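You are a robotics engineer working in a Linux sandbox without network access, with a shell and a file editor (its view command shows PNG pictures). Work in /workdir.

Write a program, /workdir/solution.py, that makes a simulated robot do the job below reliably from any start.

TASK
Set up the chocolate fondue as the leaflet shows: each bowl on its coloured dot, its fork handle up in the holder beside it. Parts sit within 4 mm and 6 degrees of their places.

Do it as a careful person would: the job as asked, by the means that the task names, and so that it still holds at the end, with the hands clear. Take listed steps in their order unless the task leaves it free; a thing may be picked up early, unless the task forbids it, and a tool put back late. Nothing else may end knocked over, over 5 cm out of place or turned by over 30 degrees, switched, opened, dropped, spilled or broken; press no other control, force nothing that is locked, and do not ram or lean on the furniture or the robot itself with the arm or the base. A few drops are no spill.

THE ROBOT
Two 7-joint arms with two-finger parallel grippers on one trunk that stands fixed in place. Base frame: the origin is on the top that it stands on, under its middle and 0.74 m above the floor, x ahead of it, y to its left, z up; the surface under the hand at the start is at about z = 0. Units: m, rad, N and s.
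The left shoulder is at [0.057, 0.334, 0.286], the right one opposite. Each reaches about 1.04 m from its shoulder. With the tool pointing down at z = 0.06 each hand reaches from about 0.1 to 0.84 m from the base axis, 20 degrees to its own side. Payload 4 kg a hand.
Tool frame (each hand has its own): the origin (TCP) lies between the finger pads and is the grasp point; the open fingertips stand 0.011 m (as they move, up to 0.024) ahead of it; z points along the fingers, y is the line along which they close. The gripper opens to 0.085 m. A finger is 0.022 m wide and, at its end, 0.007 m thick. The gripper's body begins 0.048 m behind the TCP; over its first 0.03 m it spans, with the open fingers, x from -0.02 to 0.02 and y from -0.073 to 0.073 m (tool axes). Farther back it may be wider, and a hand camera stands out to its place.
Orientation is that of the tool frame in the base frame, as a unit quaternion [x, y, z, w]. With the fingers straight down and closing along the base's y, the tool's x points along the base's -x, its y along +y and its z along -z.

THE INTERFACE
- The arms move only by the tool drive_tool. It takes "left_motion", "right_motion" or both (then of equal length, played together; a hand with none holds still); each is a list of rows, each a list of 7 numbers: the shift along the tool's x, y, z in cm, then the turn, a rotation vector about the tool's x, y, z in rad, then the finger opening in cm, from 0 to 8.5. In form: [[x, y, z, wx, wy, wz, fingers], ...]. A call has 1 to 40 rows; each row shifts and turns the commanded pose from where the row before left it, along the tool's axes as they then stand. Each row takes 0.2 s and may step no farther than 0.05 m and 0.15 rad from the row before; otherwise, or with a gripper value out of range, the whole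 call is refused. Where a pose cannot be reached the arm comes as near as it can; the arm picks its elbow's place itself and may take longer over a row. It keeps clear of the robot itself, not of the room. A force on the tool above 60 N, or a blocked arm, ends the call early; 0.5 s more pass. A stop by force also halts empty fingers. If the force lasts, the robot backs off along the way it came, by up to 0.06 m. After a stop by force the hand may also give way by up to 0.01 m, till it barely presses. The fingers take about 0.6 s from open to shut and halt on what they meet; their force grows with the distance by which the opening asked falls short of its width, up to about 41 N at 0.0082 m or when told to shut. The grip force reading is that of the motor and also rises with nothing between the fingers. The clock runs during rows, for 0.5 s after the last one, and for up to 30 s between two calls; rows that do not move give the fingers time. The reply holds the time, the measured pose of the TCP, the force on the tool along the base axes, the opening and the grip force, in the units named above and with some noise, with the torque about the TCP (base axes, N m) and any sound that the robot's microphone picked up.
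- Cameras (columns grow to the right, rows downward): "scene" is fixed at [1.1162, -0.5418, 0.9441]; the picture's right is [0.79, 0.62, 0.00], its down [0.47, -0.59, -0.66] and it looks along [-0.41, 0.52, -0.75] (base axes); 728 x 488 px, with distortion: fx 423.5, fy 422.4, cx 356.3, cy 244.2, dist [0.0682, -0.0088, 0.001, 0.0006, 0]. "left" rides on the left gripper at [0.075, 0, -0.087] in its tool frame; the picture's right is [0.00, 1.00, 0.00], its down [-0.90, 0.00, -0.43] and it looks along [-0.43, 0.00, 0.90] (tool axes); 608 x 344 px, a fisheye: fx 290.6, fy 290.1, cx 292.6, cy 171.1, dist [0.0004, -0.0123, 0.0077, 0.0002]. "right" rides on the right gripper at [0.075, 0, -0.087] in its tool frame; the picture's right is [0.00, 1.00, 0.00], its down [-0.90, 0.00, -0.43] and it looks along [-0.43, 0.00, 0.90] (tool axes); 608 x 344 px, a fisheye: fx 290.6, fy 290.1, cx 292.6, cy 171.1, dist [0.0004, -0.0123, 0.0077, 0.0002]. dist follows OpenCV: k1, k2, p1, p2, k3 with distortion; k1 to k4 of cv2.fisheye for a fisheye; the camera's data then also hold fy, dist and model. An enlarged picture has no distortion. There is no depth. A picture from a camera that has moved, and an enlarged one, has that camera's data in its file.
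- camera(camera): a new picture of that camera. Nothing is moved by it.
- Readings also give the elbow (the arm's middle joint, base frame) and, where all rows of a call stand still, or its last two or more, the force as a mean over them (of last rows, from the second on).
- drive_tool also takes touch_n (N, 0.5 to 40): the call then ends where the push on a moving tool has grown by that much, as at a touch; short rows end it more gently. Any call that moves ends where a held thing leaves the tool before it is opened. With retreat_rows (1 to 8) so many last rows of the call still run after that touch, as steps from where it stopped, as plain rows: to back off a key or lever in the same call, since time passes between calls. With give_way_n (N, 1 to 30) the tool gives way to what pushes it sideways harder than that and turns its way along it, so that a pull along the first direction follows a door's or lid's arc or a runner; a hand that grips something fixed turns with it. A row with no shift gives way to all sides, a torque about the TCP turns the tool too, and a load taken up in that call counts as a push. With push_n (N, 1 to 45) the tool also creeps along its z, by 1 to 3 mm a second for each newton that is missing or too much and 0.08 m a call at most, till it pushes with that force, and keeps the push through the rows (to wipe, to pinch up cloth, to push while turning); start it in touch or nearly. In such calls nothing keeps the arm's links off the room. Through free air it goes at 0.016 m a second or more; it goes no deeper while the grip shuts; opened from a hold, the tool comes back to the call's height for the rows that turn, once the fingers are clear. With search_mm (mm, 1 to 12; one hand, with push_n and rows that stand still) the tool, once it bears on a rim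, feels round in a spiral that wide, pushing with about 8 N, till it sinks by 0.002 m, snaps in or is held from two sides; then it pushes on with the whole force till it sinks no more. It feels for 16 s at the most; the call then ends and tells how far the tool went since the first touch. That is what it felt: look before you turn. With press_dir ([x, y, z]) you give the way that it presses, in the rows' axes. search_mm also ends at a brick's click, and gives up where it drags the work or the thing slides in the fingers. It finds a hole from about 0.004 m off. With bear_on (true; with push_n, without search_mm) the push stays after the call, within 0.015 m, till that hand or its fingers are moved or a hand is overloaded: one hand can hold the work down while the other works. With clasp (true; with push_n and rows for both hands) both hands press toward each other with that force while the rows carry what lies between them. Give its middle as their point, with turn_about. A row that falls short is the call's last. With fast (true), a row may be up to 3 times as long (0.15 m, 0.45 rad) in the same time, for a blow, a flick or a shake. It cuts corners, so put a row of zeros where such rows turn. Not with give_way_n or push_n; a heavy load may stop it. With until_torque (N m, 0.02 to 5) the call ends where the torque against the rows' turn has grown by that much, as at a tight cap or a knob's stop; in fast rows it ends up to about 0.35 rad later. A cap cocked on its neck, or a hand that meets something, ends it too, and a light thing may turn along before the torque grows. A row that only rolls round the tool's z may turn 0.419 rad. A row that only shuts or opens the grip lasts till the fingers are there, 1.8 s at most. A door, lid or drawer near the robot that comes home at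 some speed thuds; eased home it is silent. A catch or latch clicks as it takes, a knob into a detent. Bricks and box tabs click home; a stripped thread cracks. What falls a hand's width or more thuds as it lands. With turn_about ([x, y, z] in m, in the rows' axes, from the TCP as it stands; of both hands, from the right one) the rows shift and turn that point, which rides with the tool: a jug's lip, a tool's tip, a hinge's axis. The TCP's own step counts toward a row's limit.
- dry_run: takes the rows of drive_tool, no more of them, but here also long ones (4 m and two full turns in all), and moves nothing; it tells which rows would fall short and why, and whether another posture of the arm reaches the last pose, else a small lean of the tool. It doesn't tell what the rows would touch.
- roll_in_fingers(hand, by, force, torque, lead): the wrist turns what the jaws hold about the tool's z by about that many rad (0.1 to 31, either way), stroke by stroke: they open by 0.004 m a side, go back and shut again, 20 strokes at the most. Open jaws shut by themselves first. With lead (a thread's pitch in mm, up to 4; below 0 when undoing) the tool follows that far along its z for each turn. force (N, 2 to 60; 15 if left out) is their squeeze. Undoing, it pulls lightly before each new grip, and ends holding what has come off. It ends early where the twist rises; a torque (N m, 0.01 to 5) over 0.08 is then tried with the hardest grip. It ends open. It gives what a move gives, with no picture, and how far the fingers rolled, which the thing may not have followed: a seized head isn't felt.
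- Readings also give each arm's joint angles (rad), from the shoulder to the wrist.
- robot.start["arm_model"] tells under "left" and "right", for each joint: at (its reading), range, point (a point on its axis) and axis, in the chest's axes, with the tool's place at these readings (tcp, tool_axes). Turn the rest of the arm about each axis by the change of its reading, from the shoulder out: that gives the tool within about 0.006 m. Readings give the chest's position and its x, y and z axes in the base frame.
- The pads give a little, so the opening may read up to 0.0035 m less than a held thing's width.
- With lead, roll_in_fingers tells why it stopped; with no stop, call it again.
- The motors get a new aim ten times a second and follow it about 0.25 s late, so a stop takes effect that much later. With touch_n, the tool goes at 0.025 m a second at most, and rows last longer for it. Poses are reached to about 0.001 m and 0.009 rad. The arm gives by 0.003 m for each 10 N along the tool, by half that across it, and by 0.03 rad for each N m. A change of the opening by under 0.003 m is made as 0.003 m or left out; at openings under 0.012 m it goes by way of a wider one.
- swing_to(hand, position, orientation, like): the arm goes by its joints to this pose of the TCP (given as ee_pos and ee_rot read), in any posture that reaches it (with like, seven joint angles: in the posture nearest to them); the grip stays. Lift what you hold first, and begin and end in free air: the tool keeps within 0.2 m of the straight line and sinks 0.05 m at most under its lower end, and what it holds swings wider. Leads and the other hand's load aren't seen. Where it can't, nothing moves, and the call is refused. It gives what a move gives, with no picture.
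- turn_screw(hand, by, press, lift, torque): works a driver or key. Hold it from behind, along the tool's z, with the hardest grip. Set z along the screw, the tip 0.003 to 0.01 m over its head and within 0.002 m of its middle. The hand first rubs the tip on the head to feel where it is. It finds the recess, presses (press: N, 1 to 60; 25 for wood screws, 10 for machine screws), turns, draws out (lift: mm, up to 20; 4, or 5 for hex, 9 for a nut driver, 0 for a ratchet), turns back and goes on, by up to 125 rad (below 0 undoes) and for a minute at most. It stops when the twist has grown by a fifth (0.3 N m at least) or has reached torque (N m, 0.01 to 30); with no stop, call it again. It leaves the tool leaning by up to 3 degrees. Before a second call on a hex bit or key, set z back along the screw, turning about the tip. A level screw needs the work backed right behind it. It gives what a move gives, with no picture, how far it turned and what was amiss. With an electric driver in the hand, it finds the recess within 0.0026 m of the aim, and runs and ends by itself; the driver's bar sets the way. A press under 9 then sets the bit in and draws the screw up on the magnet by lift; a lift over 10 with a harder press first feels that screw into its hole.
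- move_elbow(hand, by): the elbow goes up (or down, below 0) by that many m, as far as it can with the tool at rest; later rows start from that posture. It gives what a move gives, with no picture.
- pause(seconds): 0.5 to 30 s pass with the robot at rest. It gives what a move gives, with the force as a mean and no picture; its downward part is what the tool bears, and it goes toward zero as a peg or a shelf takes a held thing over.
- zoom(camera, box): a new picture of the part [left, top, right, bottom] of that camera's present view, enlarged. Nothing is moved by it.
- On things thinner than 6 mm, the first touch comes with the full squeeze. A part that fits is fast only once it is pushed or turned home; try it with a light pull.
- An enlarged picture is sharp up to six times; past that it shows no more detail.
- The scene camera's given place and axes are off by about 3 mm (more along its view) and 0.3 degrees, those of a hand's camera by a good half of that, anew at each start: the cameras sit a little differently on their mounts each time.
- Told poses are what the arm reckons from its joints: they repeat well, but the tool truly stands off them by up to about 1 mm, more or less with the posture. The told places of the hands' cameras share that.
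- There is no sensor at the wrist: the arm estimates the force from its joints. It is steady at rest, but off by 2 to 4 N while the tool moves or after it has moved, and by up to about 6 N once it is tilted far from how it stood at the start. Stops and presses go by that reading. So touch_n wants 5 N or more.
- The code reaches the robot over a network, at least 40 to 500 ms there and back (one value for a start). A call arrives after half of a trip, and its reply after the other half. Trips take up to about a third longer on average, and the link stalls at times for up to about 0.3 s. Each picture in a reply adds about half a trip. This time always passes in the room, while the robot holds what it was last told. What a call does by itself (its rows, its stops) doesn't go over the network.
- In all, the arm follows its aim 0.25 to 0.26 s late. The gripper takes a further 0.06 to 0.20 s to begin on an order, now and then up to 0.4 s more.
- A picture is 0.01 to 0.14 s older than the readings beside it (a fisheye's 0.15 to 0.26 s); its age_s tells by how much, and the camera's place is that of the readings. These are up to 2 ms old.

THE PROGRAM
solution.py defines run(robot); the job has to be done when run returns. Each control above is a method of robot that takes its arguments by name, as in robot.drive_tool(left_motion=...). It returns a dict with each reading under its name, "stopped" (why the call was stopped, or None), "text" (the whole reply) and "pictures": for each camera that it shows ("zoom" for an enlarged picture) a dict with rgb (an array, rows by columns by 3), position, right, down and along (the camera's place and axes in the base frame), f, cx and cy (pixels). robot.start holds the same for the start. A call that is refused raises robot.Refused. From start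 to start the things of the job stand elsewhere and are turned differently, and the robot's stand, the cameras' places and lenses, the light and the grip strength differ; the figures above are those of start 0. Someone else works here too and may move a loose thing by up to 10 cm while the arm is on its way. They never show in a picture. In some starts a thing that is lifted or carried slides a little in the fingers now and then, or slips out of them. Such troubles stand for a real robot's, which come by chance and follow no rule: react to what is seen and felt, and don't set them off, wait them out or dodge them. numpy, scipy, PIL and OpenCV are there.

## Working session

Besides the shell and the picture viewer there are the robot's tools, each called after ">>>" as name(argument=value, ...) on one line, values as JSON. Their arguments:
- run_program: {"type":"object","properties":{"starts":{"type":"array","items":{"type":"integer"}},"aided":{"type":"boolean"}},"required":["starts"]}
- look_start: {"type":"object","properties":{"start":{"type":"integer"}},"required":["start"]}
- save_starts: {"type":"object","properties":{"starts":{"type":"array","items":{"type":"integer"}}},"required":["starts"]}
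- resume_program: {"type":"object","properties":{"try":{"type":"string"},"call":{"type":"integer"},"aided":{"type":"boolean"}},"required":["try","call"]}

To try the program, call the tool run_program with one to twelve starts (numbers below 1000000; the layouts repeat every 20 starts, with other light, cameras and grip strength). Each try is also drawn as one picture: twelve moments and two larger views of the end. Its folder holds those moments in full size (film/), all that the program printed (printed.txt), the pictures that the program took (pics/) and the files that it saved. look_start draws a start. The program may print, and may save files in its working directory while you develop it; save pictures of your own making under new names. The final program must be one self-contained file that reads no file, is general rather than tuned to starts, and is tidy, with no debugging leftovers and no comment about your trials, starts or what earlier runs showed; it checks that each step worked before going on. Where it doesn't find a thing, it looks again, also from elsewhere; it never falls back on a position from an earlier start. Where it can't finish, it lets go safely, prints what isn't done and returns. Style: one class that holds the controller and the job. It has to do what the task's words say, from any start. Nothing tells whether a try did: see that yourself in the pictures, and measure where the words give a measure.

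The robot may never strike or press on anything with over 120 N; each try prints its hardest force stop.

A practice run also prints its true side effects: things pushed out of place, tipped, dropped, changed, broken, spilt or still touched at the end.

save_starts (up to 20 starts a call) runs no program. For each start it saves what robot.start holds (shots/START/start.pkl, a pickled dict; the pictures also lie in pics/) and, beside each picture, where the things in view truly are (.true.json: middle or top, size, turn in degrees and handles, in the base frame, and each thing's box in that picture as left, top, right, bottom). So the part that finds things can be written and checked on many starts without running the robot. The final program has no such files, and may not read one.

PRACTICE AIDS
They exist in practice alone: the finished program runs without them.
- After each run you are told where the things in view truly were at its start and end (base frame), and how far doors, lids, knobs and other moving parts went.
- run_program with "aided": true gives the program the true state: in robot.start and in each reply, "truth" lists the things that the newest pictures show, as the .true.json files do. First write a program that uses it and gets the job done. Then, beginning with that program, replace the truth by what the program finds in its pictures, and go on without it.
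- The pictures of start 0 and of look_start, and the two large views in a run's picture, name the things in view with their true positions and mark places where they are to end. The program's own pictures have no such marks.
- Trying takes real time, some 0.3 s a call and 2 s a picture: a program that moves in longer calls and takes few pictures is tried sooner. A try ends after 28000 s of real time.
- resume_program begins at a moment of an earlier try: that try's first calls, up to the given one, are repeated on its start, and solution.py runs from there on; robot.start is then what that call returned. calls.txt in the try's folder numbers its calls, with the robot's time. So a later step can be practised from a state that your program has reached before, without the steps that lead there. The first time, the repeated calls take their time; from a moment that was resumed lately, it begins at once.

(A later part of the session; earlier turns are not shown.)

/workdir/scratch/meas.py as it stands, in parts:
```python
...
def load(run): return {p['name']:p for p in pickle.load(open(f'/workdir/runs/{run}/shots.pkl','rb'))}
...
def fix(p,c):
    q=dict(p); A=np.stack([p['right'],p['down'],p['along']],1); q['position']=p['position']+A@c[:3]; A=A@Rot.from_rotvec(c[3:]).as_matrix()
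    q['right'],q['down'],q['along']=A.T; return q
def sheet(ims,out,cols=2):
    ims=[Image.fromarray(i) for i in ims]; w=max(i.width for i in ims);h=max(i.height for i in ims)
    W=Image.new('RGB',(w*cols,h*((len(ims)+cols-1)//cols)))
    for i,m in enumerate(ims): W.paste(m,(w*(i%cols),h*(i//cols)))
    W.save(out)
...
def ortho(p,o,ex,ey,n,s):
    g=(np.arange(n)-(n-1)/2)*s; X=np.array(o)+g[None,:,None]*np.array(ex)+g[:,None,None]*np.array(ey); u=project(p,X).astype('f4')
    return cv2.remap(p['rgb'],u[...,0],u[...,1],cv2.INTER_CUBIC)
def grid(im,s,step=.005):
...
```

```bash
cd /workdir; grep -v 'yellow fon\|red fon' runs/006_start0/printed.txt | cut -c1-190; python3 - <<'E'
import sys; sys.path.insert(0,'/workdir/scratch')
from meas import *
S=load('006_start0')
r=lambda n:cv2.resize(S[n]['rgb'],None,fx=.7,fy=.7,interpolation=cv2.INTER_AREA)
sheet([r(n) for n in ['pre0','in0','ab0','rab0','sab0','rend0'] if n in S],'scratch/a.png',3)
E
```

```text
left t 3.2 err [ 0.2 -0.1  0.2] [-0.002  0.     0.   ] F [-0.4, -1.3, -0.2] w 0.0853 [0.096, 0.503, 0.218, 1.487, -0.115, 1.166, -3.0]
right t 5.0 err [-0.5 -0.6 -0.3] [0.002 0.002 0.004] F [-1.9, 0.8, 0.9] w 0.0853 [-0.501, 0.661, -1.082, 1.279, 0.571, 1.522, 2.635]
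swing 11.0 [0.5499, -0.2502, 0.2002] [-0.332, 0.684, -0.073, 1.566, -0.764, 1.26, -0.915] [-0.562, 0.641, -0.257, 1.604, -1.042, 1.258, -0.983]
swing 10.0 [0.6079, 0.2155, 0.2381] [0.148, 0.742, -0.124, 0.997, 0.077, 1.515, -0.115] [0, 0.9, 0, 0.8, 0, 1.6, 0.0]
left t 27.6 err [-0.3 -0.6 -0.7] [-0.0075  0.0021 -0.0063] F [-0.3, -1.5, 0.8] w 0.0263 [0.143, 1.136, -0.099, 0.625, 0.079, 1.489, -0.054]
left t 30.1 err [ 0.4 -1.3  2.2] [ 0.0028 -0.0006  0.0031] F [-1.3, -3.0, 3.7] w 0.0259 [0.148, 1.194, -0.089, 0.682, 0.084, 1.372, -0.07]
grip 0 0.0191 40.4 [-0.9, -2.3, 4.4]
left t 32.1 err [-0.5  1.3 -0.8] [ 0.0028 -0.0006  0.0031] F [-0.4, -0.1, -1.4] w 0.0115 [0.147, 1.148, -0.089, 0.661, 0.082, 1.436, -0.066]
left t 34.1 err [-0.3  0.4 -1. ] [ 0.0006 -0.0024  0.0012] F [-1.4, -0.5, 1.3] w 0.0115 [0.07, 0.696, -0.106, 0.925, 0.066, 1.627, -0.016]
   TRUE green fondue fork [0.539, 0.276, 0.266] 82.0 90 [0.259, 0.274]
   TRUE blue fondue fork [0.647, 0.259, 0.023] 83.0 90 [0.015, 0.03]
every row is in reach
left t 38.7 err [-0.7 -0.1  0.3] [-0.0027  0.     -0.    ] F [1.5, 1.4, 5.5] w 0.0115 [-0.742, 1.169, -1.29, 1.92, -0.75, 0.569, 2.142]
   TRUE green fondue fork [0.478, 0.012, 0.244] -18.0 0 [0.158, 0.329]
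   TRUE blue fondue fork [0.647, 0.259, 0.023] 83.0 90 [0.015, 0.03]
left t 40.3 err [-0.7  0.1 -0.3] [ 0.0003  0.003  -0.0008] F [0.6, 1.3, 4.5] w 0.0115 [-0.51, 1.229, -1.349, 1.885, -0.874, 0.337, 2.231]
left t 41.6 err [ 0.1  0.3 -0.9] [-0.0017 -0.0048 -0.0033] F [-0.1, 0.8, 4.3] w 0.0115 [-0.496, 1.456, -1.3, 1.892, -0.778, 0.271, 2.367]
   TRUE green fondue fork [0.479, -0.087, 0.155] -18.0 0 [0.069, 0.24]
   TRUE blue fondue fork [0.647, 0.259, 0.023] 83.0 90 [0.015, 0.03]
STOP stopped in row 4 (left hand): the force on the tool changed by as much as was asked; the commanded pose now lies on the row's line, as far along as the tool got
left t 44.7 err [-0.1  0.3 52.9] [-0.0027 -0.0038 -0.0042] F [1.3, 0.6, 5.6] w 0.0115 [-0.496, 1.471, -1.295, 1.89, -0.764, 0.271, 2.368]
   TRUE green fondue fork [0.479, -0.087, 0.149] -18.0 1 [0.063, 0.234]
   TRUE blue fondue fork [0.647, 0.259, 0.023] 83.0 90 [0.015, 0.03]
grip 3 0.0302 0.1 [1.2, 0.8, 4.8]
left t 47.7 err [0.  0.4 0.3] [ 0.0023  0.0011 -0.0009] F [0.2, 0.5, 4.1] w 0.0302 [-0.632, 1.398, -1.239, 1.927, -0.719, 0.401, 2.311]
left t 49.1 err [ 0.6 -0.4  0. ] [0.0043 0.0009 0.0011] F [0.5, 1.5, 4.0] w 0.0302 [-0.66, 1.11, -1.333, 1.892, -0.813, 0.51, 2.101]
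   TRUE green fondue fork [0.479, -0.066, 0.124] -1.0 13 [0.039, 0.209]
   TRUE blue fondue fork [0.647, 0.259, 0.023] 83.0 90 [0.015, 0.03]
swing 8.0 [0.6112, 0.2458, 0.2378] [0.066, 0.738, -0.178, 1.012, 0.108, 1.503, -0.077] [0, 0.9, 0, 0.8, 0, 1.6, 0.0]
left t 59.5 err [0.9 1.4 1.5] [ 0.0049  0.0033 -0.0009] F [0.4, -1.4, 0.9] w 0.0263 [0.093, 1.141, -0.136, 0.611, 0.127, 1.501, -0.031]
left t 62.1 err [ 0.6 -0.1  4.7] [-0.0016 -0.0023 -0.0026] F [-2.8, 0.2, 7.7] w 0.0263 [0.077, 1.19, -0.171, 0.691, 0.161, 1.37, -0.047]
grip 0 0.0187 40.9 [-2.6, 2.6, 6.4]
left t 66.4 err [-1.3 -2.2 -4.6] [ 0.005   0.0053 -0.0009] F [0.2, -0.9, -0.2] w 0.0115 [0.086, 1.162, -0.168, 0.653, 0.155, 1.445, -0.049]
left t 68.4 err [-0.5  1.1 -0.4] [-0.0031  0.0018  0.0015] F [0.4, -1.0, -0.3] w 0.0115 [-0.017, 0.709, -0.188, 0.908, 0.12, 1.641, 0.009]
   TRUE green fondue fork [0.479, -0.066, 0.124] -1.0 13 [0.039, 0.209]
   TRUE blue fondue fork [0.545, 0.306, 0.264] 81.0 89 [0.254, 0.273]
every row is in reach
left t 72.7 err [-0. -1.  0.] [-0.0046 -0.0024  0.0014] F [2.7, 1.3, 4.0] w 0.0115 [-1.033, 1.379, -1.52, 1.932, -0.244, 0.161, 1.669]
   TRUE green fondue fork [0.479, -0.066, 0.124] -1.0 13 [0.039, 0.209]
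   TRUE blue fondue fork [0.625, 0.159, 0.245] 15.0 2 [0.16, 0.331]
left t 74.5 err [ 0.3 -0.3 -0.6] [0.0047 0.0053 0.0002] F [1.9, 1.3, 3.5] w 0.0115 [-0.808, 1.379, -1.541, 1.983, -0.236, -0.115, 1.627]
left t 75.8 err [-0.3  0.5  0.3] [-0.0039 -0.0013  0.0021] F [1.4, 1.2, 4.0] w 0.0115 [-0.805, 1.613, -1.464, 1.997, -0.072, -0.154, 1.71]
   TRUE green fondue fork [0.479, -0.066, 0.124] -1.0 13 [0.039, 0.209]
   TRUE blue fondue fork [0.624, 0.061, 0.158] 15.0 1 [0.072, 0.243]
STOP stopped in row 13 (left hand): the force on the tool changed by as much as was asked; the commanded pose now lies on the row's line, as far along as the tool got
left t 80.9 err [-0.   0.5  5.5] [-0.0007 -0.0014  0.0013] F [2.2, 0.9, 5.1] w 0.0115 [-0.81, 1.744, -1.412, 1.972, 0.028, -0.14, 1.754]
   TRUE green fondue fork [0.479, -0.066, 0.124] -1.0 13 [0.039, 0.209]
   TRUE blue fondue fork [0.624, 0.061, 0.104] 15.0 1 [0.018, 0.189]
grip 3 0.0302 0.0 [2.0, 1.2, 3.4]
left t 83.5 err [-0.6 -0.8 -0.3] [ 0.0031  0.0031 -0.0061] F [3.2, 0.7, 3.6] w 0.0302 [-0.967, 1.703, -1.384, 2.047, 0.035, -0.052, 1.733]
left t 84.9 err [ 0.4 -0.1  0.2] [ 0.004  -0.0075  0.0035] F [2.4, 0.9, 4.5] w 0.0302 [-0.967, 1.421, -1.532, 2.072, -0.091, -0.051, 1.552]
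   TRUE green fondue fork [0.479, -0.066, 0.124] -1.0 13 [0.039, 0.209]
   TRUE blue fondue fork [0.625, 0.062, 0.104] 15.0 2 [0.018, 0.189]
```

View /workdir/scratch/a.png

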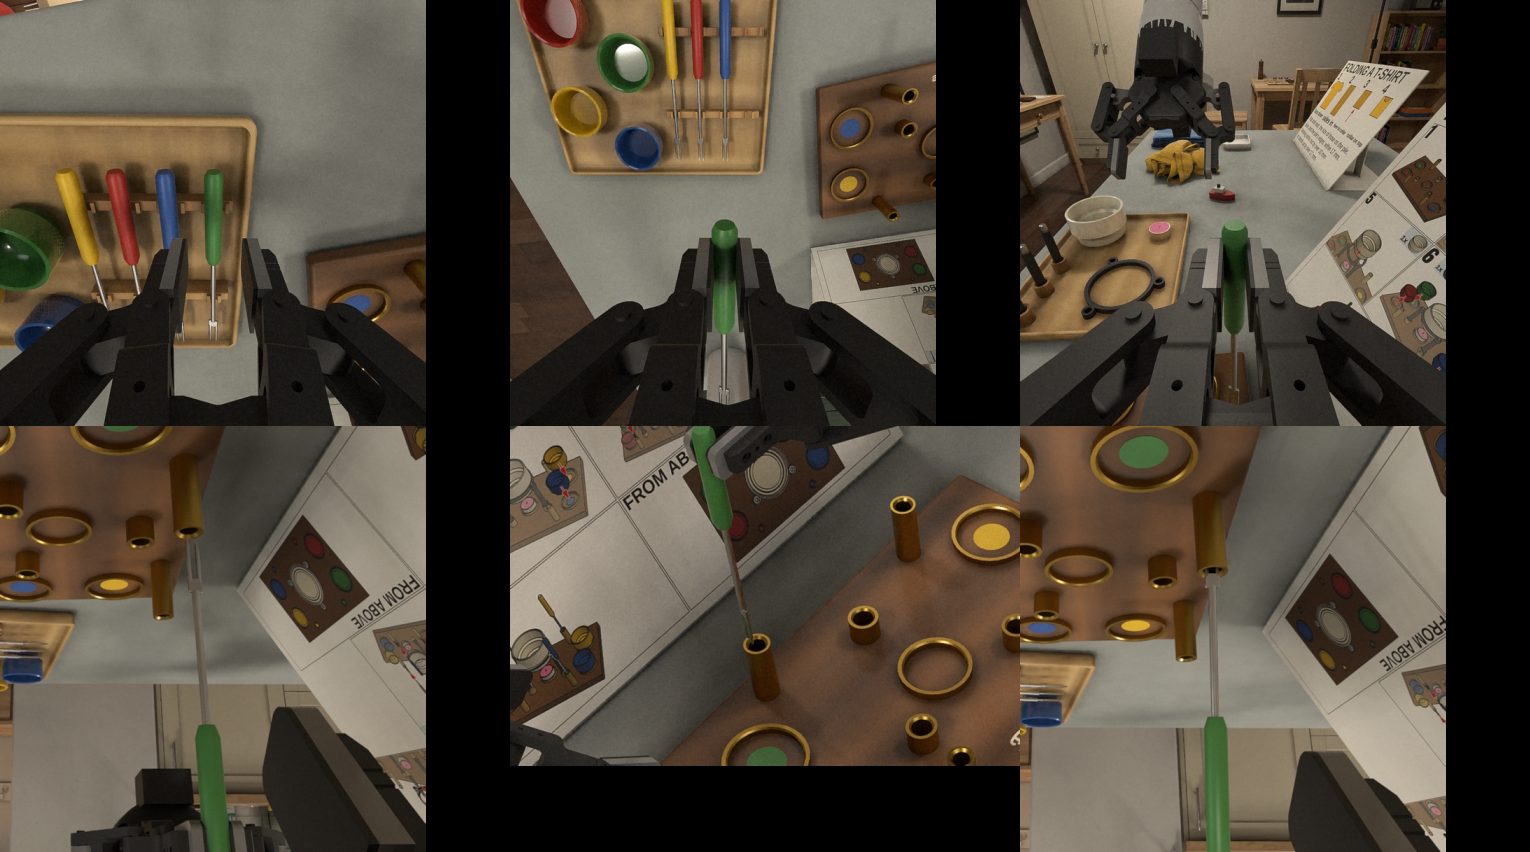

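```bash
cd /workdir
python3 - <<'E'
import sys,json; sys.path.insert(0,'/workdir/scratch')
from meas import *
ids=[0,1,2,4,5,6,7,9,10,11,12,13,14,15,16,17,18,19]
seen={}
for s in ids:
    st=pickle.load(open(f'shots/{s}/start.pkl','rb')); out=''
    for c in ['right','left','scene']:
        p=st['pictures'][c]; T={t['name']:t for t in json.load(open(f'shots/{s}/pics/000_{c}.true.json'))['things']}
        for k,t in T.items(): seen.setdefault(k,set()).add((tuple(t['size']),tuple(t['foot_top_z'])))
        im=p['rgb'].astype(float)+4; a=np.log(im[...,0]/im[...,1]); b=np.log(im[...,2]/im[...,1]); g=im[...,1]
        m=(abs(a)<.2)&(abs(b)<.3)&(g>70)&(g<230)
        out+=f' | {c[0]} g{np.median(g[m]):.0f} {np.median(a[m]):.2f} {np.median(b[m]):.2f}'
    p=st['pictures']['right']; R=Rot.from_quat(st['right_ee_rot']).as_matrix()
    print(s,out,np.round(R.T@(p['position']-st['right_ee_pos']),4),np.round(R.T@p['along'],3),st['chest position'],np.round(st['arm_model']['left']['point'][0],3))
for k,v in seen.items(): print(k,v)
S=load('003_start0'); c=np.load('scratch/camfix_r0.npy'); S6=load('006_start0')
p=fix(S6['rend0'],c); a=np.array([.479,-.066,.124])
ims=[grid(ortho(S['fork2'],[.6555,.2842,.023],[.99,-.139,0],[-.139,-.99,0],900,.0002),.0002,.005)[330:570]]
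ims.append(grid(ortho(S['fork0'],[.66,.334,.016],[.156,.988,0],[.988,-.156,0],900,.0004),.0004,.01)[130:770])
Image.fromarray(np.vstack(ims)).save('scratch/a.png')
E
```

```text
0  | r g135 0.03 -0.10 | l g117 0.03 -0.10 | s g130 0.06 -0.10 [ 0.0753  0.0002 -0.0865] [-0.431  0.     0.902] [0.0, 0.0002, 0.2859] [ 0.06   0.33  -0.128]
1  | r g132 0.03 -0.05 | l g122 0.05 -0.06 | s g126 -0.03 -0.04 [ 0.0752  0.0005 -0.0866] [-0.429 -0.001  0.903] [-0.0, 0.0, 0.2857] [ 0.06   0.33  -0.128]
2  | r g130 0.09 -0.12 | l g143 0.08 -0.11 | s g137 0.05 -0.11 [ 0.0751  0.0004 -0.0865] [-0.431 -0.001  0.902] [-0.0001, -0.0002, 0.2857] [ 0.06   0.33  -0.128]
4  | r g137 0.09 -0.13 | l g120 0.06 -0.09 | s g125 0.09 -0.11 [ 0.0754  0.0001 -0.0865] [-0.43   0.     0.903] [-0.0001, 0.0, 0.2859] [ 0.06   0.33  -0.128]
5  | r g156 0.04 -0.11 | l g122 0.06 -0.13 | s g135 0.08 -0.14 [ 0.0751  0.0003 -0.0867] [-0.428 -0.     0.904] [-0.0002, -0.0, 0.2859] [ 0.06   0.33  -0.128]
6  | r g131 0.02 -0.08 | l g129 0.04 -0.07 | s g116 0.02 -0.06 [ 0.0753  0.0003 -0.0866] [-0.43  -0.001  0.903] [-0.0001, -0.0, 0.2859] [ 0.06   0.33  -0.128]
7  | r g128 0.00 -0.04 | l g111 -0.01 -0.04 | s g121 0.03 -0.06 [ 0.0752  0.0005 -0.0866] [-0.43  -0.001  0.903] [-0.0001, -0.0001, 0.2856] [ 0.06   0.33  -0.128]
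9  | r g119 0.01 0.00 | l g139 -0.01 -0.01 | s g117 0.08 -0.05 [ 0.075   0.0006 -0.0866] [-0.429 -0.     0.903] [-0.0001, 0.0, 0.2858] [ 0.06   0.33  -0.128]
10  | r g125 0.07 -0.07 | l g110 0.05 -0.08 | s g115 0.11 -0.11 [ 0.0752  0.0004 -0.0865] [-0.429 -0.     0.903] [-0.0001, -0.0001, 0.2859] [ 0.06   0.33  -0.128]
11  | r g171 0.02 -0.12 | l g155 0.04 -0.12 | s g129 0.08 -0.14 [ 0.0753  0.0001 -0.0864] [-0.431 -0.003  0.903] [-0.0001, -0.0001, 0.2859] [ 0.06   0.33  -0.128]
12  | r g126 0.01 -0.05 | l g111 0.03 -0.04 | s g128 0.04 -0.07 [ 0.0753  0.0006 -0.0867] [-0.43  -0.001  0.903] [-0.0001, 0.0001, 0.2859] [ 0.06   0.33  -0.128]
13  | r g136 0.03 -0.05 | l g153 0.01 -0.06 | s g142 0.04 -0.07 [ 0.0753  0.0002 -0.0869] [-0.431  0.001  0.902] [-0.0, -0.0, 0.2859] [ 0.06   0.33  -0.128]
14  | r g148 0.01 -0.03 | l g176 0.01 -0.07 | s g157 0.01 -0.05 [ 0.0755  0.0002 -0.0865] [-0.431  0.     0.902] [0.0001, -0.0001, 0.2859] [ 0.06   0.33  -0.128]
15  | r g164 0.04 -0.04 | l g175 -0.03 -0.02 | s g168 0.03 -0.04 [ 0.0752  0.0004 -0.087 ] [-0.43  -0.002  0.903] [0.0, -0.0002, 0.2857] [ 0.06   0.33  -0.128]
16  | r g136 -0.03 -0.05 | l g136 0.00 -0.05 | s g143 0.02 -0.06 [ 0.0749  0.0003 -0.0867] [-0.43   0.     0.903] [0.0001, 0.0002, 0.2858] [ 0.06   0.33  -0.128]
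17  | r g127 0.06 -0.08 | l g150 0.07 -0.08 | s g129 0.06 -0.08 [ 0.0755  0.0003 -0.087 ] [-0.432  0.001  0.902] [-0.0001, -0.0001, 0.2858] [ 0.06   0.33  -0.128]
18  | r g124 0.02 -0.07 | l g135 0.08 -0.08 | s g126 0.09 -0.09 [ 0.0754  0.0005 -0.0865] [-0.431 -0.001  0.902] [-0.0, -0.0, 0.2858] [ 0.06   0.33  -0.128]
19  | r g128 0.11 -0.12 | l g155 0.07 -0.09 | s g120 0.06 -0.10 [ 0.0751  0.0006 -0.0869] [-0.43  -0.002  0.903] [0.0, 0.0, 0.286] [ 0.06   0.33  -0.128]
fondue board {((0.3, 0.19, 0.063), (0.0, 0.063))}
black leg {((0.012, 0.012, 0.087), (0.005, 0.092))}
pink tealight {((0.038, 0.038, 0.016), (0.005, 0.021))}
pot ring {((0.112, 0.112, 0.009), (0.005, 0.014))}
fondue pot {((0.094, 0.093, 0.061), (0.005, 0.066))}
red dip bowl {((0.056, 0.056, 0.035), (0.005, 0.04))}
red fondue fork {((0.012, 0.012, 0.171), (0.015, 0.03))}
green dip bowl {((0.056, 0.056, 0.035), (0.005, 0.04))}
green fondue fork {((0.012, 0.012, 0.171), (0.015, 0.03))}
yellow dip bowl {((0.056, 0.056, 0.035), (0.005, 0.04))}
yellow fondue fork {((0.012, 0.012, 0.171), (0.015, 0.03))}
blue dip bowl {((0.056, 0.056, 0.035), (0.005, 0.04))}
blue fondue fork {((0.012, 0.012, 0.171), (0.015, 0.03))}
fondue set leaflet {((0.42, 0.193, 0.265), (0.0, 0.265))}
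pot tray {((0.27, 0.225, 0.025), (0.0, 0.025))}
fork tray {((0.27, 0.225, 0.024), (0.0, 0.024))}
```

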